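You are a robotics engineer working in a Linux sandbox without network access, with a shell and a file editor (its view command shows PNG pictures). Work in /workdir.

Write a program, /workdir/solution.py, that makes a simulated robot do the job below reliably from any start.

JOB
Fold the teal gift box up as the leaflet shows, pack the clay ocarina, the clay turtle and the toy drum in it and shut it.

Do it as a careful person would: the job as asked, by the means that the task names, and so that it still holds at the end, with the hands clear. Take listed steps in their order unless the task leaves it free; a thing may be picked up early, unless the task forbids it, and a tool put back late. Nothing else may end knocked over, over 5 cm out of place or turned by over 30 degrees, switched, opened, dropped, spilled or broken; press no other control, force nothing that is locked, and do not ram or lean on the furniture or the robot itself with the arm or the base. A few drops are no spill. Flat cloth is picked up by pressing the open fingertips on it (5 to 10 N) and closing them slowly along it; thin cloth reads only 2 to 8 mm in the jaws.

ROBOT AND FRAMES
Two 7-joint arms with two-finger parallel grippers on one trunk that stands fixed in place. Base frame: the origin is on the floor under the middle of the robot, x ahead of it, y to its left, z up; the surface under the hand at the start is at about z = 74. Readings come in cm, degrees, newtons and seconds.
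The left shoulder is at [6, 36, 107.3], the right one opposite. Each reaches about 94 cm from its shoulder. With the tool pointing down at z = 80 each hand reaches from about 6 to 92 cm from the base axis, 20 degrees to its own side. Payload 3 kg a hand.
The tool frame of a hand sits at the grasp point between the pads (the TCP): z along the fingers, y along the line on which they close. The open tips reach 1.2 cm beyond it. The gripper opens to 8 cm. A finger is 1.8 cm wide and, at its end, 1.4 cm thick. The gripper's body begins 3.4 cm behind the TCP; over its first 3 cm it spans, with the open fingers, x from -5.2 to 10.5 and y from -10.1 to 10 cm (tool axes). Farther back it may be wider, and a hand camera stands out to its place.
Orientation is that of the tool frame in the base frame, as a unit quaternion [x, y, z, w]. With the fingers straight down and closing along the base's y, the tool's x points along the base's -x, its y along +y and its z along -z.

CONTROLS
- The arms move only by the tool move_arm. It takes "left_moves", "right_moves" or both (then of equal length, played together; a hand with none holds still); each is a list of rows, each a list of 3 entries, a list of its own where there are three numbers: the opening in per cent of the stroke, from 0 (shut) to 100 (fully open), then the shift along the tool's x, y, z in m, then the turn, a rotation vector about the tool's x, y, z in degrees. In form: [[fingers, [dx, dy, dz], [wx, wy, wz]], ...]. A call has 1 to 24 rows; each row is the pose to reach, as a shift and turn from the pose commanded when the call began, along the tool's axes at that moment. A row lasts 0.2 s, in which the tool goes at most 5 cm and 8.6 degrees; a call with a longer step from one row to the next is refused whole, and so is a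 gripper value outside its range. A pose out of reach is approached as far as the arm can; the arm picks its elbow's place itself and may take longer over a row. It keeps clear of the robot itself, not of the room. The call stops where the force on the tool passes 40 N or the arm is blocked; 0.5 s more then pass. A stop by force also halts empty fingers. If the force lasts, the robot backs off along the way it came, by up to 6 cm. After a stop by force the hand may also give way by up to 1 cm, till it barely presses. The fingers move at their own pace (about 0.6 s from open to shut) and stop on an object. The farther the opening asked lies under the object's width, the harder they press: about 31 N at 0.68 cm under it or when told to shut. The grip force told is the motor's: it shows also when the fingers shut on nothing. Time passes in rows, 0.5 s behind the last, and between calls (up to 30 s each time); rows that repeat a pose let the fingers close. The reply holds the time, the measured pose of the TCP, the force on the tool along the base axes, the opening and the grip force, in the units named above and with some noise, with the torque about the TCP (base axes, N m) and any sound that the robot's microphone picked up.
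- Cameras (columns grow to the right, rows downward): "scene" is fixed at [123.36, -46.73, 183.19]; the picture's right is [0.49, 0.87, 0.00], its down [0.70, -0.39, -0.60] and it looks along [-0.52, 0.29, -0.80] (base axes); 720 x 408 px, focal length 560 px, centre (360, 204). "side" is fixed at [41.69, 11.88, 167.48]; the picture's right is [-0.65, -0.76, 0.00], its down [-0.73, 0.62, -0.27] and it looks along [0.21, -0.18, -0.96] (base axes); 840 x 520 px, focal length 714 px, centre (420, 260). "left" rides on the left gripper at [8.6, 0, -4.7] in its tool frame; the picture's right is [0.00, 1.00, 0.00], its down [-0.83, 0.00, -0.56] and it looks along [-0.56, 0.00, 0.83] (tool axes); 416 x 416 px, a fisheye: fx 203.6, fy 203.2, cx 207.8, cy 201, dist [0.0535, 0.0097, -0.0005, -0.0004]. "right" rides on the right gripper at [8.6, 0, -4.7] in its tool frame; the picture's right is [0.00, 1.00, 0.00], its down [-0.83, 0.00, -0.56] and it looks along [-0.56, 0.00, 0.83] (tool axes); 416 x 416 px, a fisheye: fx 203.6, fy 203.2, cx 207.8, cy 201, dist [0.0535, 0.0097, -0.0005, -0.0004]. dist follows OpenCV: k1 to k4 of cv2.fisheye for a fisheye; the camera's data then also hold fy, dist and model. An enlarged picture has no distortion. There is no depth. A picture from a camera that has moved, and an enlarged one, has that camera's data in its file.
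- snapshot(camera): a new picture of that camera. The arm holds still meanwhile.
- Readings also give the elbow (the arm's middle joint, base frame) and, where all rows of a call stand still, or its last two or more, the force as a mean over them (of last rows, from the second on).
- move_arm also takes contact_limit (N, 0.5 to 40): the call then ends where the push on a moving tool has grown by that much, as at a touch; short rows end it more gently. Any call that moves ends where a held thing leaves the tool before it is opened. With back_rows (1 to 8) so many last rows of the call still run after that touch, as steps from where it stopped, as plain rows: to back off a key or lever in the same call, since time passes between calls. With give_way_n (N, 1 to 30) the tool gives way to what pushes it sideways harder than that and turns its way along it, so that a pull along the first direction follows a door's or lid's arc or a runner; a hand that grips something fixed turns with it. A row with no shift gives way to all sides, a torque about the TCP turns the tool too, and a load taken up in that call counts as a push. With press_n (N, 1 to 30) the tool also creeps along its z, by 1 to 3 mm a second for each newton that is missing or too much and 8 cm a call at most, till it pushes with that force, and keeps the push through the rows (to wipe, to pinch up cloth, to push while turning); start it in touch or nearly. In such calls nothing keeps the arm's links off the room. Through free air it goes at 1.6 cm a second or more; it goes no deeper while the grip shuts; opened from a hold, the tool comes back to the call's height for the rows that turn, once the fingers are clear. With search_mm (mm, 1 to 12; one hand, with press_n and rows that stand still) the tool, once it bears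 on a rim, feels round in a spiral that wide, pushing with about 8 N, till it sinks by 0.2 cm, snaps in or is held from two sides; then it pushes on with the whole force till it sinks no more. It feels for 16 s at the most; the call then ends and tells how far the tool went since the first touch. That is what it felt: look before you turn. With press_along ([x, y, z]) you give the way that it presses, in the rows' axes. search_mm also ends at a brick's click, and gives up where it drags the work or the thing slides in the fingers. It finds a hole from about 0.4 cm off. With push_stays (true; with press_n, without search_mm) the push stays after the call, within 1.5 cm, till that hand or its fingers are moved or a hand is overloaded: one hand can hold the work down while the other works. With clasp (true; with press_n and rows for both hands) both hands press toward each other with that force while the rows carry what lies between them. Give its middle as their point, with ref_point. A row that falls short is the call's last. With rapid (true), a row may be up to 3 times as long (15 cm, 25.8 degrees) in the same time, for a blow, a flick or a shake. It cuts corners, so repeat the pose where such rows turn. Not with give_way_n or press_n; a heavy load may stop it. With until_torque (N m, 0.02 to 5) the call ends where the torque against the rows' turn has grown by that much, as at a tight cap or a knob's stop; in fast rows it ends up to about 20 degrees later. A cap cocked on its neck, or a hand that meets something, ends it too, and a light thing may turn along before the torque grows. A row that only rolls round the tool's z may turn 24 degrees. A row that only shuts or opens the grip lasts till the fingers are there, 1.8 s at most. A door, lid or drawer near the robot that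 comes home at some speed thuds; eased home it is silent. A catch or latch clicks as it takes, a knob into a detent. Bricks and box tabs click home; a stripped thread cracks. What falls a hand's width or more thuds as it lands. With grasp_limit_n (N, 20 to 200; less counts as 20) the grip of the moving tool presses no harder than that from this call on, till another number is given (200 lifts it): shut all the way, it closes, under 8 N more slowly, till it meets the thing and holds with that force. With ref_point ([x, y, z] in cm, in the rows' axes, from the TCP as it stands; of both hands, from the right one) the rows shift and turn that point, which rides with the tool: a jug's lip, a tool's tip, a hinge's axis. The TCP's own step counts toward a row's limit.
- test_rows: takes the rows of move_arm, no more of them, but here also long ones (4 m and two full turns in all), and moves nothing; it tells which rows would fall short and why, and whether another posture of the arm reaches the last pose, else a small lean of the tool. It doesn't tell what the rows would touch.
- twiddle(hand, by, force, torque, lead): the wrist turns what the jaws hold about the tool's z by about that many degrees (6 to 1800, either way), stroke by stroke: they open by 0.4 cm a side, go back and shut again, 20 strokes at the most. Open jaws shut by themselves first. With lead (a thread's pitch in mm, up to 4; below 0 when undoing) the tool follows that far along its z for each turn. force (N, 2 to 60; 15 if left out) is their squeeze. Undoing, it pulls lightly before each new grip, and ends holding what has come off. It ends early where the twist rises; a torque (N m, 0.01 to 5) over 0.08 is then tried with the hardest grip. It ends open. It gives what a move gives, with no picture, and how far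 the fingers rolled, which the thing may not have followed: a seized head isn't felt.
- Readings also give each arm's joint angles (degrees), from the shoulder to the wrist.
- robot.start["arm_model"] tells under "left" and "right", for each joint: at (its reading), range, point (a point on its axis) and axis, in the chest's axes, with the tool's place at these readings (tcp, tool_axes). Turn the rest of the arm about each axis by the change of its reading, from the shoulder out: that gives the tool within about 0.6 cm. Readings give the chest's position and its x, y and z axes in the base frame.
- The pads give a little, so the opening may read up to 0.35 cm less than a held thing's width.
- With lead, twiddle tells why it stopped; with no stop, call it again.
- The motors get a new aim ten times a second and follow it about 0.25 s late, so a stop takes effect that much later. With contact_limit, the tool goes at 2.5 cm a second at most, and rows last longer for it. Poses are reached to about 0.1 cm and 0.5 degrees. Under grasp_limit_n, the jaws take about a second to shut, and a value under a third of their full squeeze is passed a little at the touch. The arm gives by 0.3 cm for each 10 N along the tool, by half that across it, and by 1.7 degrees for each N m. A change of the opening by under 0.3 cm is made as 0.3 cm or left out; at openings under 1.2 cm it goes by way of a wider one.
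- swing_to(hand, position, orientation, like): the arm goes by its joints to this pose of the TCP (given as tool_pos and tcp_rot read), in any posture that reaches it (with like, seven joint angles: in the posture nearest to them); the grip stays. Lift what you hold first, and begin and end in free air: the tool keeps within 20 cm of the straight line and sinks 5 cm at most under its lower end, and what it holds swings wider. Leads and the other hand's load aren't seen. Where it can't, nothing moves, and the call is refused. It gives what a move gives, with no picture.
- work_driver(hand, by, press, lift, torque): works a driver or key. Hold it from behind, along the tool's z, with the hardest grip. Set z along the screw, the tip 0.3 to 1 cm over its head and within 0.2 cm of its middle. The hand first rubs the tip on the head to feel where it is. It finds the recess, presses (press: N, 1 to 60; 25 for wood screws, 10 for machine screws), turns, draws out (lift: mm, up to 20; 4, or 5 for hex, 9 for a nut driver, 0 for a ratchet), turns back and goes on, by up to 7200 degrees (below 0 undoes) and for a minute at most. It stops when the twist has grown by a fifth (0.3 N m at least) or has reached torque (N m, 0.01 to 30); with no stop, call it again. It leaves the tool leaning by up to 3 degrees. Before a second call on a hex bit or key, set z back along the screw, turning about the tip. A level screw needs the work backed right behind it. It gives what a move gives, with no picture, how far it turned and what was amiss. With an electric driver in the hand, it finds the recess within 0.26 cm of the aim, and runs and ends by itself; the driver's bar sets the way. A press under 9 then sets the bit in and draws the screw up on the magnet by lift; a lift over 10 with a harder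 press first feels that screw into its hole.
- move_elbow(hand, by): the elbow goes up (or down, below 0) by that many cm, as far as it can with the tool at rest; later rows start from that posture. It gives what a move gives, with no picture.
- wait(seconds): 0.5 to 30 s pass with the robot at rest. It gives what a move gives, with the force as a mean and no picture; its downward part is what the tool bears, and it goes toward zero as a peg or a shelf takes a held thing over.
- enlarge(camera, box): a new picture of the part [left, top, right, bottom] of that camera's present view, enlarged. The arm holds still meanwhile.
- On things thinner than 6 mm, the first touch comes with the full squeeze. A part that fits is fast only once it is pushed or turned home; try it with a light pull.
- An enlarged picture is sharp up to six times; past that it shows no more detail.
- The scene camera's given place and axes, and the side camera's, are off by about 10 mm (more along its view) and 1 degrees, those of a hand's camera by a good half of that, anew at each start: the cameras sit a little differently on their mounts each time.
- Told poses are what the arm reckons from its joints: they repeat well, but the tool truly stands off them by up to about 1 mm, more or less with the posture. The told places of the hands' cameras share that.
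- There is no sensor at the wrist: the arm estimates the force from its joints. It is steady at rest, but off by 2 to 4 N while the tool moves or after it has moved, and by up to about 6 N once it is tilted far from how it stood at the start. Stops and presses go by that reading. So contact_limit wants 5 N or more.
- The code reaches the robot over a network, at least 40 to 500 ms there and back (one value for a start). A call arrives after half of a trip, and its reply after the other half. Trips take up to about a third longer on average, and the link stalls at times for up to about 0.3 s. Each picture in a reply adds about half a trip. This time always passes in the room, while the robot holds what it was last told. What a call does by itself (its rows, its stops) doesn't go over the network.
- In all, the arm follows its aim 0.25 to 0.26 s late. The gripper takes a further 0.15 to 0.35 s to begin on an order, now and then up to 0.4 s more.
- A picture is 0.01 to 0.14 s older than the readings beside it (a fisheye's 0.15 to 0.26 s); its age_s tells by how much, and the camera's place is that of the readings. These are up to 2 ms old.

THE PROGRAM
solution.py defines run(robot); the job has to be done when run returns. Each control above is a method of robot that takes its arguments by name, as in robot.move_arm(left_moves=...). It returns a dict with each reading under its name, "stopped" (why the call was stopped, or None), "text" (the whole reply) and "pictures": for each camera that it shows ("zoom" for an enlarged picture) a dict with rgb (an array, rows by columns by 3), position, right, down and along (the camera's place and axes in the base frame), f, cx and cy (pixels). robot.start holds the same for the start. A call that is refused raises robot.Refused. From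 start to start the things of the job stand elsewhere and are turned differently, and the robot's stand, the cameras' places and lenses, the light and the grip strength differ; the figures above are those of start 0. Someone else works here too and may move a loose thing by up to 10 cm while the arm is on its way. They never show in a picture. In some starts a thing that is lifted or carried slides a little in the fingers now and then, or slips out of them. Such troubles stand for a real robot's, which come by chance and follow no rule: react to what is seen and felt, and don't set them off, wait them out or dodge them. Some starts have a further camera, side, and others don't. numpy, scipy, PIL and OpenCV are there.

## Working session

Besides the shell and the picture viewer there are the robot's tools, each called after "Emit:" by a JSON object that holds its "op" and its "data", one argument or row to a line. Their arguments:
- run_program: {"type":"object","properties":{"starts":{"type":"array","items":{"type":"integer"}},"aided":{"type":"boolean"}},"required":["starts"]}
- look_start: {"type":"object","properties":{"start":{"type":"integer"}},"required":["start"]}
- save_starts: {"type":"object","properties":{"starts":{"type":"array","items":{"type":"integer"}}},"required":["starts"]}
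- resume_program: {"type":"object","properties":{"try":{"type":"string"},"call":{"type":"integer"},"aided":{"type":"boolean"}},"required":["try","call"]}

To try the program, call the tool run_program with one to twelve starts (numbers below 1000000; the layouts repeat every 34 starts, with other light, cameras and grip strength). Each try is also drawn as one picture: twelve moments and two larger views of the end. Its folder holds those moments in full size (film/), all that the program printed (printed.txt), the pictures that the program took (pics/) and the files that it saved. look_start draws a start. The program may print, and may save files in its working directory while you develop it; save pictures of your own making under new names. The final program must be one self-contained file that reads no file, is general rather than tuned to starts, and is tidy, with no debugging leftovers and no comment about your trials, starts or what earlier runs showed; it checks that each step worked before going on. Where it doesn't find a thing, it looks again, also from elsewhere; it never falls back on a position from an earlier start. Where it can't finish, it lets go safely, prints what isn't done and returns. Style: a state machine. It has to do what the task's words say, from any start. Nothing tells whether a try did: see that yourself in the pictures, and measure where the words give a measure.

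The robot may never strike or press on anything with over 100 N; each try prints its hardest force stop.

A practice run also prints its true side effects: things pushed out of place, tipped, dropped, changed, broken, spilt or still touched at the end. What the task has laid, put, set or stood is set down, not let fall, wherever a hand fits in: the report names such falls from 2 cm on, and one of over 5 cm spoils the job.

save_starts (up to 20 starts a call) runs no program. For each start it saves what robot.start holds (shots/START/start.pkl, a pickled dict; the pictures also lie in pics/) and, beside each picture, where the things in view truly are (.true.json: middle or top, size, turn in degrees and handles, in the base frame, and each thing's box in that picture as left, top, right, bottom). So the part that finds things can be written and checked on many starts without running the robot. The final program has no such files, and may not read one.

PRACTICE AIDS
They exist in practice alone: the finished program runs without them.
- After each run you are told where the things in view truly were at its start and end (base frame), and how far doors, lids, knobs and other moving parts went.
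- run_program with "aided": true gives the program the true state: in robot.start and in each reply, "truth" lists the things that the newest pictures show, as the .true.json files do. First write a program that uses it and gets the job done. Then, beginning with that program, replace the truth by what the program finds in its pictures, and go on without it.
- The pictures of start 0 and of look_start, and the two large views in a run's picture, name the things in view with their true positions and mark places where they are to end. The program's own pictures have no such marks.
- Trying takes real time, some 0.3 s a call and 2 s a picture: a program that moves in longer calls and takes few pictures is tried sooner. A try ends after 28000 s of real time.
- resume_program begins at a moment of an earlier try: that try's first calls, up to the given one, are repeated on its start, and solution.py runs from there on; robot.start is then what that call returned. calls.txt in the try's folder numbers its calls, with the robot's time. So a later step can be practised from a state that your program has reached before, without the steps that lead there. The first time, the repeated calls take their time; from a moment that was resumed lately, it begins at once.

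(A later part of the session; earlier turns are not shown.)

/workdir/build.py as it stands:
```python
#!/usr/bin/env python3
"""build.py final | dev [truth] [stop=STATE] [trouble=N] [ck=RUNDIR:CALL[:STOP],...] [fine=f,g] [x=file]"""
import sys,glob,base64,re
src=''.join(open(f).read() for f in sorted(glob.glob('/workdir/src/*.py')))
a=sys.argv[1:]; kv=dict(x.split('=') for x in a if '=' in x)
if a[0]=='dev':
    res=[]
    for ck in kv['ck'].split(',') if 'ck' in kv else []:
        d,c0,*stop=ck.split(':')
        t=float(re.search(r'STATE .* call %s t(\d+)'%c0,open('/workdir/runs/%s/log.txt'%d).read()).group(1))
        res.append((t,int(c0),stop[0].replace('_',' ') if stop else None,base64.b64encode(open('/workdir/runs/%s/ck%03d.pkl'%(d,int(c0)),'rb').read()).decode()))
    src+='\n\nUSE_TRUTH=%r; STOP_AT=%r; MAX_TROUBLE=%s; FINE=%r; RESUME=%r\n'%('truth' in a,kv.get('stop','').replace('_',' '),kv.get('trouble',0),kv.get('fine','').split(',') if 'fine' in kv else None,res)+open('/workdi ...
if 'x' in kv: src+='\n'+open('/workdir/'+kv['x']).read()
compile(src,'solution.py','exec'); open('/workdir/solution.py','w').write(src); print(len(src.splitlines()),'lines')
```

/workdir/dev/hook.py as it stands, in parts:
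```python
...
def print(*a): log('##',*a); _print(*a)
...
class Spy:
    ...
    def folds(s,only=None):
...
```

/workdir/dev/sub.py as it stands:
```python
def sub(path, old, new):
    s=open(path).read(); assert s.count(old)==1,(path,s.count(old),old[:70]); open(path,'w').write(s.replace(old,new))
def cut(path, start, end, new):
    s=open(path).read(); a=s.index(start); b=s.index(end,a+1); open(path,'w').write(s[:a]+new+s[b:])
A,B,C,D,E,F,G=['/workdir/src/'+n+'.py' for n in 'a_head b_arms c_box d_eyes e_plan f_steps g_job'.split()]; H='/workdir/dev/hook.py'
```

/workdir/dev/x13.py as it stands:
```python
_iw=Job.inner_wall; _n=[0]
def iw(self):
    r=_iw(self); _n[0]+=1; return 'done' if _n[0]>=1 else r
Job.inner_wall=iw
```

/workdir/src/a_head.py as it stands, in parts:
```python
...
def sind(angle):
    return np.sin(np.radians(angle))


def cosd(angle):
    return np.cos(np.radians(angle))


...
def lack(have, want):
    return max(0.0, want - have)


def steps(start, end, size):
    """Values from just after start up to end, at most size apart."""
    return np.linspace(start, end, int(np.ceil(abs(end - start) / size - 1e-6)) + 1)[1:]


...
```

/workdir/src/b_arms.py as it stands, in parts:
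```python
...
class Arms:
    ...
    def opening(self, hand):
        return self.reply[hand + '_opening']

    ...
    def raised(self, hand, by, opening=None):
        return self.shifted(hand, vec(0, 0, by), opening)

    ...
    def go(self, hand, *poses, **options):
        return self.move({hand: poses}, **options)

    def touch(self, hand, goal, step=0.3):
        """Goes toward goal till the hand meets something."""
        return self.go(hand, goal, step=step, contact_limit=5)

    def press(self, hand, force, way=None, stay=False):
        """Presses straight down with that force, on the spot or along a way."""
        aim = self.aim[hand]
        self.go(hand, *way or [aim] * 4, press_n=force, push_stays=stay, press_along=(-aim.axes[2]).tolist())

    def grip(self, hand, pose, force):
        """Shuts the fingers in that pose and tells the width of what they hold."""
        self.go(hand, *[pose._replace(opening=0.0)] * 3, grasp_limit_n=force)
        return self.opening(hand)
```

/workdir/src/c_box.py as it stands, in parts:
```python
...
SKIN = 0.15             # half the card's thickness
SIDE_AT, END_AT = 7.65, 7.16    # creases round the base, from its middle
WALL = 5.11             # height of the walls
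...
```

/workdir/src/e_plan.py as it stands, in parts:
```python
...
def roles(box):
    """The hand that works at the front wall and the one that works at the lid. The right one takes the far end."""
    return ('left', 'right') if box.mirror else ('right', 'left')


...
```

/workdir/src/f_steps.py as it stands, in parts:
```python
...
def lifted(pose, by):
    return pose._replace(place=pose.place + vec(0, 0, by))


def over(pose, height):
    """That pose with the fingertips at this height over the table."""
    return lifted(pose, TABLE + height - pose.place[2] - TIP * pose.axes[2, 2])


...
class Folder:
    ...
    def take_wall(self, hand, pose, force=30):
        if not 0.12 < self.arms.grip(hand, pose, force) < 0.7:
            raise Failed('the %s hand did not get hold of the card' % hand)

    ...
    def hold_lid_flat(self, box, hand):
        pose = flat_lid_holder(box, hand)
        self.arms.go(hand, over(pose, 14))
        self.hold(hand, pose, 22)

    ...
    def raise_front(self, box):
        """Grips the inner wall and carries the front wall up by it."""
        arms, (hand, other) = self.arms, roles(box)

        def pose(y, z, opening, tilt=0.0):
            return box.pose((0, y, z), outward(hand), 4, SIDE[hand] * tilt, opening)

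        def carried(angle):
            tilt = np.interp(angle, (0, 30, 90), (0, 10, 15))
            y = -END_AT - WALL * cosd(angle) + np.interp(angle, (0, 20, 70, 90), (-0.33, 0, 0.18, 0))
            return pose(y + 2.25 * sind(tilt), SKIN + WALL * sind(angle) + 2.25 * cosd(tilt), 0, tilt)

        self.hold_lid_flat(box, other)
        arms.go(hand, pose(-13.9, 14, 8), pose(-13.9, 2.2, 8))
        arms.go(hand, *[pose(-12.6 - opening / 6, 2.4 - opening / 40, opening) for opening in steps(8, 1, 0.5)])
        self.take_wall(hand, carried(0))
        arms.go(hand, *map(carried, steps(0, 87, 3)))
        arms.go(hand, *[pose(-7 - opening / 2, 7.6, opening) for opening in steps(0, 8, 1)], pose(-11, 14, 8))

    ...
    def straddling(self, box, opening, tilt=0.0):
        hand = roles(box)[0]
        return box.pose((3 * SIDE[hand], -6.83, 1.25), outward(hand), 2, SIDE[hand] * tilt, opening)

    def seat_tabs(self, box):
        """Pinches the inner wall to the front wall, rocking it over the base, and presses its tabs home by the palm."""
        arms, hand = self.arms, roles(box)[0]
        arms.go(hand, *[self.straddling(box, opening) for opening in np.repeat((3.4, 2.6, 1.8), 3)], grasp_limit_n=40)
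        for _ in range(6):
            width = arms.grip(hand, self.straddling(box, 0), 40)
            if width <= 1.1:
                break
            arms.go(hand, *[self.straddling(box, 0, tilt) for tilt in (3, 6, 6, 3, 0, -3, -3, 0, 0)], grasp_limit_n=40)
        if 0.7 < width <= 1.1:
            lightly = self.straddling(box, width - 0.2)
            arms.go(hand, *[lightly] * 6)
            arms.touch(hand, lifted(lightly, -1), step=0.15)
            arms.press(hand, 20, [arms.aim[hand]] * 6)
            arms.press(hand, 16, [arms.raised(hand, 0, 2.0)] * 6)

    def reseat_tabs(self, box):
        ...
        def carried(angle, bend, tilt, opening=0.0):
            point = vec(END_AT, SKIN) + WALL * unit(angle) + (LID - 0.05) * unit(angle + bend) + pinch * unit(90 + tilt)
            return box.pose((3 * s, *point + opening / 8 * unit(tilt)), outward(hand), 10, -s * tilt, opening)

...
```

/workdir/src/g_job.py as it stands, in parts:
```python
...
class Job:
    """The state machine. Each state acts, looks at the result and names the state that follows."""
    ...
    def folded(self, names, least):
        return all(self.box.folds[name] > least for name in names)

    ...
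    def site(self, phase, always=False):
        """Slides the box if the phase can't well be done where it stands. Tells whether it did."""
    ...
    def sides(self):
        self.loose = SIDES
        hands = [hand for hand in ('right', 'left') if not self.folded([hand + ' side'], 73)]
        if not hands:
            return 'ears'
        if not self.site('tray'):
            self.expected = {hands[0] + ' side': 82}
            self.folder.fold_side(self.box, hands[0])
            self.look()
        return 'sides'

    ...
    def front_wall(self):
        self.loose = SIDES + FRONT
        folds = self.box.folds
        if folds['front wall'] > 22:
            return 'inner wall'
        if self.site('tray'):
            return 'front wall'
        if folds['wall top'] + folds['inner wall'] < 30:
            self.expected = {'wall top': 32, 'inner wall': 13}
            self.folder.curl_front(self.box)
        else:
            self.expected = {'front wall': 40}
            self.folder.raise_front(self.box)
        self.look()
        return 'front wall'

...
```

```bash
cd /workdir && python3 - <<'E'
import glob,re
for f in sorted(glob.glob('runs/*/log.txt')):
    if int(f.split('/')[1][:3])<66: continue
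    L=open(f).read().split('\n'); last=''
    for i,l in enumerate(L):
        if l.startswith('LOOK'): last=l
        if 'raise_front' in l and 'grip/send' in L[i+1] and last:
            m=re.search(r'\((\S+).*err (\S+ \S+).* wt=(\S+) iw=(\S+)',last)
            if m: print(f[5:-8],m[1],m[2],m[3],m[4],re.search(r'[LR]\(.*?\)',l)[0])
E
```

```text
068_start69 55.7 -0.17 -0.00 27/41 16/3 R(0.02 -12.83 2.31|1 -2 -1|0.9)
068_start71 55.7 0.03 0.13 28/40 17/4 R(0.02 -12.73 2.24|0 -3 -0|1.0)
068_start73 56.5 -0.12 0.15 32/40 12/3 R(0.10 -13.41 3.64|-1 -8 21|1.1)
068_start75 54.7 0.09 0.27 29/39 13/3 R(0.06 -12.83 2.43|-0 -1 0|1.0)
068_start77 56.6 0.04 -0.08 28/41 15/3 R(-0.04 -12.80 2.43|1 -1 1|1.0)
068_start79 56.1 0.06 -0.13 28/41 17/4 R(-0.00 -12.68 2.38|-1 -2 1|1.1)
068_start81 57.2 -0.07 0.05 27/40 16/3 R(0.09 -12.76 2.39|2 -3 -0|1.1)
075_start42 56.6 -0.06 -0.02 32/40 9/1 R(0.02 -12.87 2.41|-1 -3 -0|1.0)
075_start44 57.2 0.05 0.07 33/40 10/3 R(-0.06 -12.80 2.32|0 -1 2|0.9)
075_start46 55.5 0.03 0.20 30/40 12/3 R(0.08 -12.73 2.32|-2 -2 1|0.9)
075_start48 58.4 -0.11 -0.16 37/41 8/3 R(0.01 -12.71 2.30|-2 -2 1|1.1)
075_start51 55.9 -0.12 -0.09 30/39 11/3 R(-0.01 -12.71 2.38|1 -2 -0|1.0)
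075_start52 56.4 0.10 0.08 30/40 14/3 R(0.02 -12.82 2.37|-0 -2 1|1.0)
075_start59 48.4 -0.03 -0.05 26/39 15/3 L(0.04 -12.81 2.45|-1 -1 -3|1.0)
075_start64 56.1 0.04 -0.02 32/39 13/4 R(0.04 -12.79 2.40|-1 -3 -0|1.1)
079_start101 57.1 -0.10 0.01 27/39 15/3 R(-0.03 -12.66 2.43|0 -1 1|1.0)
079_start54 56.7 -0.19 -0.03 26/40 15/4 R(-0.03 -12.78 2.23|0 -4 2|1.0)
079_start55 56.1 0.10 -0.09 24/40 18/3 R(0.04 -12.86 2.36|1 -1 0|1.1)
079_start56 55.6 0.09 0.15 24/39 16/4 R(0.20 -12.76 2.53|-2 -2 -2|1.0)
079_start62 56.0 -0.07 -0.01 22/39 17/4 R(0.07 -12.72 2.35|1 -2 -2|0.9)
079_start65 55.2 -0.14 -0.21 25/39 14/4 R(0.17 -12.82 2.47|-0 -2 1|0.9)
079_start70 55.4 0.12 -0.08 28/40 19/4 R(-0.02 -12.80 2.30|1 -2 0|1.0)
079_start72 57.0 -0.14 -0.12 28/40 13/3 R(-0.00 -12.89 2.42|0 -2 -0|0.9)
079_start92 48.4 0.16 0.15 33/40 13/3 L(-0.07 -12.83 2.51|-1 -3 -1|1.0)
079_start94 56.6 -0.03 -0.13 34/40 9/4 R(0.05 -12.90 2.39|1 -0 0|1.0)
116_start176 50.2 -0.02 -0.01 28/40 15/5 L(-0.08 -12.96 2.51|-1 -1 -0|1.0)
116_start185 48.6 -0.05 0.08 31/40 13/3 L(0.02 -12.93 2.42|1 -1 1|1.0)
116_start194 48.1 -0.05 0.30 33/40 11/1 L(0.10 -12.76 2.36|-1 -1 0|1.0)
116_start195 48.8 -0.10 -0.05 26/39 15/1 L(-0.00 -12.87 2.35|-2 -1 -1|1.0)
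118_start185 48.6 -0.14 0.09 33/39 9/4 L(0.03 -12.83 2.39|1 -2 2|1.0)
119_start218 58.7 0.05 -0.11 26/40 15/1 R(0.04 -12.79 2.39|0 -2 -0|1.0)
119_start220 57.3 -0.19 0.19 34/41 12/4 R(0.06 -12.60 2.24|-1 -3 0|1.0)
119_start231 48.2 -0.07 -0.02 32/40 11/3 L(-0.02 -12.86 2.41|-0 -3 0|1.0)
123_start176 48.6 0.04 0.01 34/39 9/3 L(-0.00 -12.90 2.42|-1 -3 0|0.9)
123_start180 57.7 -0.20 0.11 32/39 9/4 R(0.10 -12.58 2.33|-0 -4 -1|1.0)
123_start185 48.4 -0.15 0.08 25/38 15/3 L(-0.20 -12.70 2.33|-0 -1 -0|1.0)
123_start190 56.7 0.03 -0.18 25/39 15/4 R(-0.02 -13.60 3.70|-2 -9 19|1.1)
123_start195 48.3 -0.10 -0.02 23/37 18/4 L(-0.05 -12.90 2.42|-1 -1 -1|1.1)
123_start197 47.7 0.11 0.14 28/38 14/4 L(0.04 -12.84 2.40|-0 -5 1|1.0)
123_start218 58.4 0.10 -0.08 24/39 16/3 R(0.11 -12.88 2.47|-1 -4 1|1.1)
123_start220 57.3 -0.15 0.17 35/40 11/4 R(0.05 -12.75 2.29|-0 -4 -1|0.9)
127_start247 57.3 0.15 0.02 29/39 12/3 R(0.10 -12.65 2.31|2 -1 -1|1.1)
127_start268 55.7 0.08 0.09 29/39 14/4 R(-0.03 -12.73 2.32|3 -2 1|1.1)
```

```bash
cd /workdir && PYTHONPATH=dev python3 - <<'E'
from sub import *
sub(F,"""        arms, (hand, other) = self.arms, roles(box)

        def pose(y, z, opening, tilt=0.0):""","""        arms, (hand, other) = self.arms, roles(box)
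        start = lack(3, box.folds['front wall'])

        def pose(y, z, opening, tilt=0.0):""")
sub(F,"""        def carried(angle):
            tilt = np.interp(angle, (0, 30, 90), (0, 10, 15))
            y = -END_AT - WALL * cosd(angle) + np.interp(angle, (0, 20, 70, 90), (-0.33, 0, 0.18, 0))
            return pose(y + 2.25 * sind(tilt), SKIN + WALL * sind(angle) + 2.25 * cosd(tilt), 0, tilt)

        self.hold_lid_flat(box, other)
        arms.go(hand, pose(-13.9, 14, 8), pose(-13.9, 2.2, 8))
        arms.go(hand, *[pose(-12.6 - opening / 6, 2.4 - opening / 40, opening) for opening in steps(8, 1, 0.5)])
        self.take_wall(hand, carried(0))
        arms.go(hand, *map(carried, steps(0, 87, 3)))
""","""        def carried(angle, opening=0.0):
            \"\"\"The open hand stays low and tilts outward, or the wall's edge may catch at the top of a pad.\"\"\"
            tilt, wide = np.interp(angle, (0, 30, 90), (0, 10, 15)), np.interp(opening, (1, 4), (0, 1))
            y = -END_AT - WALL * cosd(angle) + np.interp(angle, (0, 20, 70, 90), (-0.33, 0, 0.18, 0)) + 2.25 * sind(tilt)
            z = SKIN + WALL * sind(angle) + 2.25 * cosd(tilt)
            return pose(np.interp(opening, (0, 8), (y, -13.9)), z - 0.6 * wide, opening, tilt - (tilt + 10) * wide)

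        self.hold_lid_flat(box, other)
        arms.go(hand, over(carried(start, 8), 14), carried(start, 8))
        arms.go(hand, *[carried(start, opening) for opening in steps(8, 1, 0.5)])
        self.take_wall(hand, carried(start))
        arms.go(hand, *map(carried, steps(start, 87, 3)))
""")
sub(F,"""    def seat_tabs(self, box):
        \"\"\"Pinches the inner wall to the front wall, rocking it over the base, and presses its tabs home by the palm.\"\"\"
        arms, hand = self.arms, roles(box)[0]
        arms.go(hand, *[self.straddling(box, opening) for opening in np.repeat((3.4, 2.6, 1.8), 3)], grasp_limit_n=40)
        for _ in range(6):
            width = arms.grip(hand, self.straddling(box, 0), 40)
            if width <= 1.1:
                break
            arms.go(hand, *[self.straddling(box, 0, tilt) for tilt in (3, 6, 6, 3, 0, -3, -3, 0, 0)], grasp_limit_n=40)
        if 0.7 < width <= 1.1:
            lightly = self.straddling(box, width - 0.2)
            arms.go(hand, *[lightly] * 6)
            arms.touch(hand, lifted(lightly, -1), step=0.15)
            arms.press(hand, 20, [arms.aim[hand]] * 6)
            arms.press(hand, 16, [arms.raised(hand, 0, 2.0)] * 6)
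""","""    def pinch_walls(self, box):
        \"\"\"Pinches the inner wall to the front wall, rocking it over the base. Tells whether they have met.\"\"\"
        arms, hand = self.arms, roles(box)[0]
        for _ in range(6):
            if arms.grip(hand, self.straddling(box, 0), 40) <= 1.1:
                return arms.opening(hand) > 0.7
            arms.go(hand, *[self.straddling(box, 0, tilt) for tilt in (3, 6, 6, 3, 0, -3, -3, 0, 0)], grasp_limit_n=40)
        return False

    def seat_tabs(self, box):
        \"\"\"Presses the inner wall's tabs home by the palm: again and harder, if they don't click.\"\"\"
        arms, hand = self.arms, roles(box)[0]
        arms.go(hand, *[self.straddling(box, opening) for opening in np.repeat((3.4, 2.6, 1.8), 3)], grasp_limit_n=40)
        for force in (20, 30, 30):
            if not self.pinch_walls(box):
                return
            lightly = self.straddling(box, arms.opening(hand) - 0.2)
            arms.go(hand, *[lightly] * 6)
            arms.touch(hand, lifted(lightly, -1), step=0.15)
            arms.press(hand, force, [arms.aim[hand]] * 6)
            arms.press(hand, 16 if arms.clicks else force - 4, [arms.raised(hand, 0, 2.0)] * 6)
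            if arms.clicks:
                return
""")
sub(G,"""        if folds['front wall'] > 22:
            return 'inner wall'""","""        if self.folded(['front wall'], 34):
            return 'inner wall'""")
sub(G,"""            return 'ears'
        if not self.site('tray'):
            self.expected, self.arms.clicks""","""            return 'ears'
        if not self.folded(['front wall'], 34):
            return 'front wall'
        if not self.site('tray'):
            self.expected, self.arms.clicks""")
E
cat > dev/x12.py <<'E'
_fw=Job.front_wall
def fw(self):
    r=_fw(self); return 'done' if r=='front wall' else r
Job.front_wall=fw
E
cat dev/x12.py dev/x13.py > dev/x14.py
./build.py dev ck=126_start268:194,123_start190:127,126_start247:142 x=dev/x14.py
```

```text
1858 lines
```

Emit:
{"op": "resume_program", "data": {
  "try": "126_start268",
  "call": 194,
  "aided": true
}}

```text
start 268: the program ran to its end; ended at 508 s after 31 calls; force stops 0; side effects: none; picture: runs/129_start268/film.png
truly, at the start (base frame, cm): teal gift box middle [58.0, -14.1, 74.1], turned 62.0 degrees; clay ocarina middle [75.4, -2.7, 75.1], turned -58.0 degrees; teal gift box inside top [57.9, -14.1, 74.3], turned 62.0 degrees; clay turtle middle [61.0, 5.4, 75.1], turned -116.0 degrees; toy drum middle [52.5, 7.6, 75.1], turned 180.0 degrees; teal gift box left back ear middle [44.7, -18.7, 74.1], turned to 0.0 degrees (shut 90.0, open 0.0); teal gift box left side middle [53.2, -23.2, 74.1], turned to -0.0 degrees (shut 90.0, open 0.0); leaflet middle [62.3, 24.2, 87.3], turned -4.0 degrees; teal gift box left lid wing middle [36.7, -13.3, 74.1], turned to 0.0 degrees (shut 90.0, open 0.0); teal gift box back wall middle [49.4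, -9.6, 74.1], turned to -0.0 degrees (shut 90.0, open 0.0); teal gift box left front ear middle [61.9, -27.7, 74.1], turned to -0.0 degrees (shut 90.0, open 0.0); teal gift box lid middle [41.3, -5.3, 74.1], turned to 0.0 degrees (shut 90.0, open 0.0); teal gift box front wall middle [66.6, -18.7, 74.1], turned to -0.0 degrees (shut 90.0, open 0.0); teal gift box wall top middle [69.2, -20.0, 74.1], turned to -0.0 degrees (shut 90.0, open 0.0); teal gift box right lid wing middle [45.2, 2.9, 74.1], turned to 0.0 degrees (shut 90.0, open 0.0); teal gift box right back ear middle [54.2, -0.6, 74.1], turned to 0.0 degrees (shut 90.0, open 0.0)
truly, at the end (base frame, cm): teal gift box middle [56.1, -13.9, 74.1], turned 89.0 degrees; clay ocarina middle [75.4, -2.7, 75.1], turned -58.0 degrees; teal gift box inside top [55.9, -13.9, 74.3], turned 89.0 degrees; clay turtle middle [61.0, 5.4, 75.1], turned -116.0 degrees; toy drum middle [52.5, 7.6, 75.1], turned 180.0 degrees; teal gift box left back ear middle [48.9, -18.6, 76.7], turned to 84.3 degrees (shut 90.0, open 0.0); teal gift box right back ear middle [49.0, -9.0, 76.6], turned to 83.4 degrees (shut 90.0, open 0.0); teal gift box left side middle [55.9, -21.6, 76.7], turned to 89.7 degrees (shut 90.0, open 0.0); teal gift box right side middle [56.2, -6.3, 76.7], turned to 91.7 degrees (shut 90.0, open 0.0); teal gift box left lid wing middle [36.7, -22.7, 74.2], turned to 0.0 degrees (shut 90.0, open 0.0); teal gift box right lid wing middle [37.0, -4.4, 74.2], turned to 0.1 degrees (shut 90.0, open 0.0); teal gift box back wall middle [46.4, -13.7, 74.2], turned to 0.1 degrees (shut 90.0, open 0.0); teal gift box lid middle [37.2, -13.6, 74.2], turned to -0.1 degrees (shut 90.0, open 0.0); teal gift box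 wall top middle [62.9, -14.0, 79.4], turned to 71.8 degrees (shut 90.0, open 0.0); teal gift box left front ear middle [62.8, -18.8, 76.7], turned to 89.6 degrees (shut 90.0, open 0.0); teal gift box right front ear middle [63.0, -9.4, 76.6], turned to 89.6 degrees (shut 90.0, open 0.0)
truly, parts that move: teal gift box left back ear turns from 90 (shut) to 0 (open) degrees: 0 at the start, 0 to 90.3 on the way, 84.3 at the end; teal gift box left side turns from 90 (shut) to 0 (open) degrees: -0 at the start, -0 to 89.7 on the way, 89.7 at the end; teal gift box left lid wing turns from 90 (shut) to 0 (open) degrees: 0 at the start, 0 to 0 on the way, 0 at the end; teal gift box back wall turns from 90 (shut) to 0 (open) degrees: -0 at the start, -0 to 1.7 on the way, 0.1 at the end; teal gift box left front ear turns from 90 (shut) to 0 (open) degrees: -0 at the start, -0 to 90 on the way, 89.6 at the end; teal gift box lid turns from 90 (shut) to 0 (open) degrees: 0 at the start, -0.2 to 0 on the way, -0.1 at the end; teal gift box front wall turns from 90 (shut) to 0 (open) degrees: -0 at the start, -0 to 90.5 on the way, 89.7 at the end; teal gift box wall top turns from 90 (shut) to 0 (open) degrees: -0 at the start, -0 to 73.6 on the way, 71.8 at the end
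The box is folded, packed and shut.
```

Emit:
{"op": "resume_program", "data": {
  "try": "123_start190",
  "call": 127,
  "aided": true
}}

```text
start 190: the program ran to its end; ended at 325 s after 14 calls; force stops 0; side effects: none; picture: runs/130_start190/film.png
truly, at the start (base frame, cm): teal gift box middle [67.9, -8.4, 74.1], turned 81.0 degrees; clay ocarina middle [89.1, 12.5, 75.1], turned 118.0 degrees; teal gift box inside top [67.7, -8.4, 74.3], turned 81.0 degrees; clay turtle middle [66.8, 12.0, 75.1], turned -58.0 degrees; toy drum middle [51.6, 13.0, 75.1], turned 153.0 degrees; leaflet middle [62.4, 29.2, 87.3], turned -4.0 degrees; teal gift box left lid wing middle [47.5, -14.5, 74.1], turned to 0.0 degrees (shut 90.0, open 0.0); teal gift box left back ear middle [56.8, -17.1, 74.1], turned to 0.0 degrees (shut 90.0, open 0.0); teal gift box lid middle [49.2, -5.6, 74.1], turned to 0.0 degrees (shut 90.0, open 0.0); teal gift box back wall middle [58.3, -7.0, 74.1], turned to -0.0 degrees (shut 90.0, open 0.0); teal gift box left side middle [66.3, -18.5, 74.1], turned to -0.0 degrees (shut 90.0, open 0.0); teal gift box lid flap middle [40.5, -4.2, 74.1], turned to 0.0 degrees (shut 90.0, open 0.0); teal gift box right lid wing middle [50.2, 3.5, 74.1], turned to 0.0 degrees (shut 90.0, open 0.0); teal gift box right back ear middle [59.9, 3.1, 74.1], turned to 0.0 degrees (shut 90.0, open 0.0); teal gift box left front ear middle [76.0, -20.0, 74.1], turned to -0.0 degrees (shut 90.0, open 0.0); teal gift box right side middle [69.4, 1.7, 74.1], turned to -0.0 degrees (shut 90.0, open 0.0)
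truly, at the end (base frame, cm): teal gift box middle [56.8, -16.0, 74.2], turned 89.0 degrees; clay ocarina middle [89.1, 12.5, 75.1], turned 118.0 degrees; teal gift box inside top [56.6, -16.0, 74.3], turned 89.0 degrees; clay turtle middle [66.8, 12.0, 75.1], turned -58.0 degrees; toy drum middle [51.6, 13.0, 75.1], turned 153.0 degrees; teal gift box right back ear middle [49.9, -10.1, 77.5], turned to 85.4 degrees (shut 90.0, open 0.0); teal gift box left back ear middle [49.8, -21.1, 77.1], turned to 87.8 degrees (shut 90.0, open 0.0); teal gift box right side middle [57.0, -7.5, 76.6], turned to 70.9 degrees (shut 90.0, open 0.0); teal gift box left side middle [56.7, -24.0, 76.7], turned to 81.5 degrees (shut 90.0, open 0.0); teal gift box right lid wing middle [37.8, -6.5, 74.2], turned to 0.1 degrees (shut 90.0, open 0.0); teal gift box left lid wing middle [37.4, -24.8, 74.2], turned to 0.0 degrees (shut 90.0, open 0.0); teal gift box right front ear middle [64.0, -10.4, 77.5], turned to 85.6 degrees (shut 90.0, open 0.0); teal gift box left front ear middle [63.7, -21.3, 77.1], turned to 86.1 degrees (shut 90.0, open 0.0); teal gift box back wall middle [47.1, -15.8, 74.2], turned to -0.0 degrees (shut 90.0, open 0.0); teal gift box inner wall middle [68.5, -16.2, 80.7], turned to 1.7 degrees (shut 90.0, open 0.0); teal gift box lid middle [37.9, -15.6, 74.2], turned to 0.0 degrees (shut 90.0, open 0.0)
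truly, parts that move: teal gift box left lid wing turns from 90 (shut) to 0 (open) degrees: 0 at the start, 0 to 0 on the way, 0 at the end; teal gift box left back ear turns from 90 (shut) to 0 (open) degrees: 0 at the start, -23.5 to 162.7 on the way, 87.8 at the end; teal gift box lid turns from 90 (shut) to 0 (open) degrees: 0 at the start, 0 to 0 on the way, 0 at the end; teal gift box back wall turns from 90 (shut) to 0 (open) degrees: -0 at the start, -0.2 to 2.4 on the way, -0 at the end; teal gift box left side turns from 90 (shut) to 0 (open) degrees: -0 at the start, -0 to 81.8 on the way, 81.5 at the end; teal gift box lid flap turns from 90 (shut) to 0 (open) degrees: 0 at the start, 0 to 0 on the way, -0 at the end; teal gift box right lid wing turns from 90 (shut) to 0 (open) degrees: 0 at the start, 0 to 0.1 on the way, 0.1 at the end; teal gift box right back ear turns from 90 (shut) to 0 (open) degrees: 0 at the start, -37.1 to 161.1 on the way, 85.4 at the end
The box is folded, packed and shut.
```

Emit:
{"op": "resume_program", "data": {
  "try": "126_start247",
  "call": 142,
  "aided": true
}}

```text
start 247: the program ran to its end; ended at 327 s after 13 calls; force stops 0; side effects: none; picture: runs/131_start247/film.png
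truly, at the start (base frame, cm): teal gift box middle [51.4, -10.8, 74.1], turned 108.0 degrees; clay ocarina middle [72.5, 4.1, 75.1], turned 40.0 degrees; teal gift box inside top [51.2, -10.9, 74.3], turned 108.0 degrees; clay turtle middle [52.6, 6.5, 75.1], turned -141.0 degrees; toy drum middle [40.8, 9.4, 75.1], turned -163.0 degrees; leaflet middle [47.4, 25.2, 87.3], turned 1.0 degrees; teal gift box left side middle [54.6, -20.5, 74.1], turned to -0.0 degrees (shut 90.0, open 0.0); teal gift box left back ear middle [45.4, -23.5, 74.1], turned to 0.0 degrees (shut 90.0, open 0.0); teal gift box left front ear middle [63.8, -17.4, 74.1], turned to -0.0 degrees (shut 90.0, open 0.0); teal gift box back wall middle [42.1, -13.9, 74.1], turned to -0.0 degrees (shut 90.0, open 0.0); teal gift box front wall middle [60.6, -7.8, 74.1], turned to -0.0 degrees (shut 90.0, open 0.0); teal gift box right front ear middle [57.4, 1.9, 74.1], turned to -0.0 degrees (shut 90.0, open 0.0); teal gift box right side middle [48.2, -1.1, 74.1], turned to -0.0 degrees (shut 90.0, open 0.0); teal gift box wall top middle [63.4, -6.9, 74.1], turned to -0.0 degrees (shut 90.0, open 0.0); teal gift box left lid wing middle [36.0, -25.5, 74.1], turned to 0.0 degrees (shut 90.0, open 0.0); teal gift box inner wall middle [66.1, -6.0, 74.1], turned to -0.0 degrees (shut 90.0, open 0.0)
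truly, at the end (base frame, cm): teal gift box middle [57.0, -12.9, 74.2], turned 90.0 degrees; clay ocarina middle [72.5, 4.1, 75.1], turned 40.0 degrees; teal gift box inside top [56.8, -12.9, 74.3], turned 90.0 degrees; clay turtle middle [52.6, 6.5, 75.1], turned -141.0 degrees; toy drum middle [40.8, 9.4, 75.1], turned -163.0 degrees; teal gift box right back ear middle [49.8, -7.2, 77.4], turned to 82.9 degrees (shut 90.0, open 0.0); teal gift box left back ear middle [49.9, -18.2, 77.2], turned to 84.6 degrees (shut 90.0, open 0.0); teal gift box left side middle [57.0, -21.0, 76.7], turned to 80.1 degrees (shut 90.0, open 0.0); teal gift box right side middle [57.0, -4.5, 76.6], turned to 72.1 degrees (shut 90.0, open 0.0); leaflet middle [47.4, 25.2, 87.3], turned 1.0 degrees; teal gift box right lid wing middle [37.8, -3.8, 74.2], turned to 0.1 degrees (shut 90.0, open 0.0); teal gift box left lid wing middle [37.7, -22.0, 74.2], turned to 0.0 degrees (shut 90.0, open 0.0); teal gift box right front ear middle [64.1, -7.3, 77.5], turned to 83.4 degrees (shut 90.0, open 0.0); teal gift box left front ear middle [64.1, -18.2, 77.2], turned to 83.7 degrees (shut 90.0, open 0.0); teal gift box back wall middle [47.2, -12.9, 74.2], turned to -0.0 degrees (shut 90.0, open 0.0); teal gift box lid middle [38.0, -12.9, 74.1], turned to 0.0 degrees (shut 90.0, open 0.0)
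truly, parts that move: teal gift box left side turns from 90 (shut) to 0 (open) degrees: -0 at the start, -0 to 153 on the way, 80.1 at the end; teal gift box left back ear turns from 90 (shut) to 0 (open) degrees: 0 at the start, -48.8 to 163.7 on the way, 84.6 at the end; teal gift box left front ear turns from 90 (shut) to 0 (open) degrees: -0 at the start, -48.8 to 160.2 on the way, 83.7 at the end; teal gift box back wall turns from 90 (shut) to 0 (open) degrees: -0 at the start, -0.5 to 2.9 on the way, -0 at the end; teal gift box front wall turns from 90 (shut) to 0 (open) degrees: -0 at the start, -0.1 to 84.5 on the way, 39.9 at the end; teal gift box right front ear turns from 90 (shut) to 0 (open) degrees: -0 at the start, -45.7 to 160.1 on the way, 83.4 at the end; teal gift box right side turns from 90 (shut) to 0 (open) degrees: -0 at the start, -0 to 152 on the way, 72.1 at the end; teal gift box wall top turns from 90 (shut) to 0 (open) degrees: -0 at the start, -0 to 82 on the way, 34.1 at the end
The box is folded, packed and shut.
```

```bash
cd /workdir && cp dev/final_v3.py solution.py; for r in runs/129_* runs/130_* runs/131_*; do echo == $r; sed 's/ q \[.*\] \[[^]]*\]//' $r/log.txt | grep -v -E 'rise|views_from|TOYS|resync|hold' | cut -c1-150; done
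```

```text
== runs/129_start268
STATE inner wall call 194 t443
  195 t445 tuck_front/send  R(-2.91 -10.65 11.89|-0 -2 0|7.8) wt=48 fw=52
  197 t452 touch/send*  L(-0.21 6.89 5.49|-3 2 0|7.8) 
  198 t456 press/send  L(-0.03 6.79 4.93|6 4 14|5.1) box -0.5 -0.1 t0 rbe=90 rs=88 ls=92 lfe=89
  199 t458 press/send  L(-0.03 6.80 4.93|5 3 16|5.0) box -0.5 -0.1 t0 
  200 t460 tuck_front/send  R(-2.98 -10.73 4.92|1 -2 -1|7.8) box -0.5 -0.0 t0 
  201 t464 tuck_front/send  R(-2.98 -5.40 5.23|-1 -1 -0|4.8) box -0.5 -0.0 t2 rfe=89 fw=83
  202 t467 tuck_front/send  R(-3.02 -6.35 1.31|1 1 2|4.2) box -0.6 -0.0 t0 iw=108 wt=44 fw=88
  203 t470 seat_tabs/send  R(-3.04 -6.71 1.22|2 3 -0|1.8) box -0.5 -0.2 t0 rbe=86 iw=116 wt=52 fw=90
  204 t472 grip/send  R(-3.07 -6.90 1.21|-1 -1 -2|0.9) box -0.5 -0.0 t1 lbe=85 iw=121 wt=59
  205 t474 seat_tabs/send  R(-3.08 -6.87 1.26|-1 -3 -0|0.9) box -0.5 -0.0 t1 
  206 t475 touch/send*  R(-3.06 -6.90 1.13|-0 -2 -0|0.9) box -0.5 -0.0 t0 
  207 t477 press/send  R(-3.06 -6.94 0.99|-5 5 20|0.9) box -0.5 -0.0 t0 iw=114 wt=66
  208 t479 press/send  R(-3.05 -6.95 0.95|-4 2 15|2.0) box -0.5 -0.0 t0 iw=107 wt=70
  209 t480 grip/send  R(-3.03 -6.89 0.96|-2 -4 10|0.9) box -0.5 -0.0 t0 iw=110
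  210 t483 seat_tabs/send  R(-3.03 -6.88 0.99|-0 -2 1|0.9) box -0.5 -0.0 t0 
  211 t484 touch/send*  R(-3.03 -6.88 1.01|-2 -3 0|0.9) box -0.5 -0.0 t0 
  212 t486 press/send  R(-3.02 -6.90 0.92|-8 6 32|0.9) box -0.5 -0.0 t0 wt=72
  213 t488 press/send  R(-3.03 -6.95 0.90|-6 3 25|2.0) box -0.5 -0.0 t0 iw=105
  214 t489 grip/send  R(-3.02 -6.91 0.90|-5 -1 19|0.9) box -0.5 -0.0 t0 
  215 t492 seat_tabs/send  R(-3.02 -6.90 0.93|0 -1 3|0.9) box -0.5 -0.0 t0 
  216 t493 touch/send*  R(-3.03 -6.89 0.94|0 -1 2|0.9) box -0.5 -0.0 t0 
  217 t495 press/send  R(-3.03 -6.90 0.91|-5 11 29|0.9) box -0.5 -0.0 t0 
  218 t497 press/send  R(-3.06 -6.97 0.89|-6 9 27|2.0) box -0.5 -0.0 t0 iw=105
  219 t500 tuck_front/send  R(-2.82 -12.40 10.76|-0 2 -1|4.6) box -0.5 -0.0 t0 
  220 t501 tuck_front/send  L(-0.15 6.89 7.13|0 2 0|5.0) box -0.5 -0.0 t0 rbe=84 lbe=83
  223 t508 swing left [40.6, -2.7, 0.2, 127.9, 0.2, 54.6, -50.6] [40.7, -2.5, 0.3, 127.7, 0.2, 54.6, -50.5] 
LOOK 225 (56.1 -13.9 89.1) mis 0.029 cpu 0.3 err 0.02 -0.02 0.1 ls=93/92 rs=90/90 fw=89/90 wt=99/72 iw=88/107 lbe=97/83 rbe=99/84
## The box is folded, packed and shut.
END t508 rbe=84 lbe=83 rs=90 ls=92 rw=0 lw=0 bw=0 l=-0 rfe=90 iw=107 lfe=90 wt=72 fw=90
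== runs/130_start190
STATE front wall call 127 t288
  130 t296 touch/send*  L(2.73 16.54 0.54|2 3 4|0.0) 
  131 t298 press/send  L(2.75 16.53 0.30|8 6 22|0.0) 
  132 t302 raise_front/send  R(0.03 -13.80 1.81|-0 0 -1|8.0) iw=4 wt=39
  133 t306 raise_front/send  R(-0.02 -12.77 2.41|-1 -3 0|1.0) box 0.0 -0.2 t1 fw=6 iw=8 wt=65
  134 t308 grip/send  R(0.01 -12.55 2.38|-0 -1 1|0.3) iw=11 wt=72
  135 t314 raise_front/send  R(-0.07 -8.07 7.21|-1 -2 -0|0.3) box -0.1 -0.2 t2 fw=75 iw=-1 wt=29
  136 t316 raise_front/send  R(-0.06 -6.86 7.46|-2 -3 0|0.3) box -0.1 -0.2 t2 lfe=89 rfe=89 fw=87 iw=-3 wt=19
  137 t319 raise_front/send  R(0.06 -10.93 13.96|-0 -1 -0|8.0) lfe=86 bw=-0 fw=42 iw=2 wt=34
LOOK 141 (56.7 -16.0 88.9) mis 0.029 cpu 0.3 err 0.02 -0.12 -0.1 ls=74/71 rs=83/82 fw=42/42 wt=27/34 iw=9/2
## The box is folded, packed and shut.
END t324 lbe=85 rbe=88 rs=82 ls=71 lfe=86 rfe=86 lw=0 rw=0 bw=-0 l=0 fw=42 f=-0 iw=2 wt=34
== runs/131_start247
STATE front wall call 142 t297
  145 t305 touch/send*  L(2.85 16.44 0.62|-3 2 3|0.0) 
  146 t306 press/send  L(2.85 16.43 0.37|3 5 21|0.0) 
  147 t310 raise_front/send  R(-0.05 -13.84 4.15|-0 -1 -0|8.0) iw=10 wt=39 fw=32
  148 t313 raise_front/send  R(-0.02 -11.56 4.81|-1 -0 -2|1.0) wt=42 fw=35
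  149 t314 grip/send  R(-0.05 -11.26 4.75|-2 -1 -2|0.3) iw=15 wt=49
  150 t319 raise_front/send  R(-0.06 -6.91 7.52|1 -3 0|0.3) box 0.1 0.1 t3 lfe=88 rfe=88 bw=3 iw=-4 wt=22 fw=84
  151 t322 raise_front/send  R(-0.04 -10.94 14.02|2 0 -3|8.0) lfe=83 bw=-0 iw=6 wt=34 fw=40
LOOK 155 (57.1 -13.0 90.0) mis 0.046 cpu 0.3 err 0.13 0.07 -0.0 ls=75/72 rs=82/80 fw=39/40 wt=37/34 iw=4/6
## The box is folded, packed and shut.
END t327 lbe=83 rbe=85 rs=80 ls=72 rw=0 lw=0 lfe=83 rfe=84 bw=-0 l=0 f=0 iw=6 wt=34 fw=40
```

```bash
cd /workdir && ls src dev && wc -l src/* && cat build.py && ls runs | tail -20
```

```text
dev:
adopt.py
adopt2.py
desks.pkl
e1.py
e2.py
e3.py
e4.py
e5.py
e6.py
e7.py
e8.py
ears.py
ends.py
f1.py
f10.py
f11.py
f12.py
f13.py
f14.py
f15.py
f16.py
f17.py
f2.py
f3.py
f4.py
f5.py
f6.py
f7.py
f8.py
f9.py
final_v1.py
final_v2.py
final_v3.py
final_v4.py
fk.py
gap.py
hook.py
k1.py
k2.py
k3.py
k4.py
leaf.py
lib0.py
lib1.py
load.py
m.py
mkdesk.py
p1.py
p2.py
p3.py
p4.py
p5.py
p6.py
p7.py
p8.py
probe.py
rect.py
s1.py
sub.py
tops.py
v1.py
v10.py
v11.py
v12.py
v13.py
v14.py
v15.py
v16.py
v17.py
v18.py
v19.py
v2.py
v3.py
v9.py
x1.py
x10.py
x11.py
x12.py
x13.py
x14.py
x2.py
x3.py
x4.py
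x5.py
x6.py
x7.py
x8.py
x9.py

src:
a_head.py
b_arms.py
c_box.py
d_eyes.py
e_plan.py
f_steps.py
g_job.py
   51 src/a_head.py
  247 src/b_arms.py
   93 src/c_box.py
  256 src/d_eyes.py
  176 src/e_plan.py
  511 src/f_steps.py
  384 src/g_job.py
 1718 total
#!/usr/bin/env python3
"""build.py final | dev [truth] [stop=STATE] [trouble=N] [ck=RUNDIR:CALL[:STOP],...] [fine=f,g] [x=file]"""
import sys,glob,base64,re
src=''.join(open(f).read() for f in sorted(glob.glob('/workdir/src/*.py')))
a=sys.argv[1:]; kv=dict(x.split('=') for x in a if '=' in x)
if a[0]=='dev':
    res=[]
    for ck in kv['ck'].split(',') if 'ck' in kv else []:
        d,c0,*stop=ck.split(':')
        t=float(re.search(r'STATE .* call %s t(\d+)'%c0,open('/workdir/runs/%s/log.txt'%d).read()).group(1))
        res.append((t,int(c0),stop[0].replace('_',' ') if stop else None,base64.b64encode(open('/workdir/runs/%s/ck%03d.pkl'%(d,int(c0)),'rb').read()).decode()))
    src+='\n\nUSE_TRUTH=%r; STOP_AT=%r; MAX_TROUBLE=%s; FINE=%r; RESUME=%r\n'%('truth' in a,kv.get('stop','').replace('_',' '),kv.get('trouble',0),kv.get('fine','').split(',') if 'fine' in kv else None,res)+open('/workdir/dev/hook.py').read()
if 'x' in kv: src+='\n'+open('/workdir/'+kv['x']).read()
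compile(src,'solution.py','exec'); open('/workdir/solution.py','w').write(src); print(len(src.splitlines()),'lines')
124_start190
125_start195
126_start238
126_start240
126_start244
126_start247
126_start250
126_start253
126_start256
126_start259
126_start262
126_start265
126_start268
126_start271
127_start247
127_start268
128_start268
129_start268
130_start190
131_start247
```

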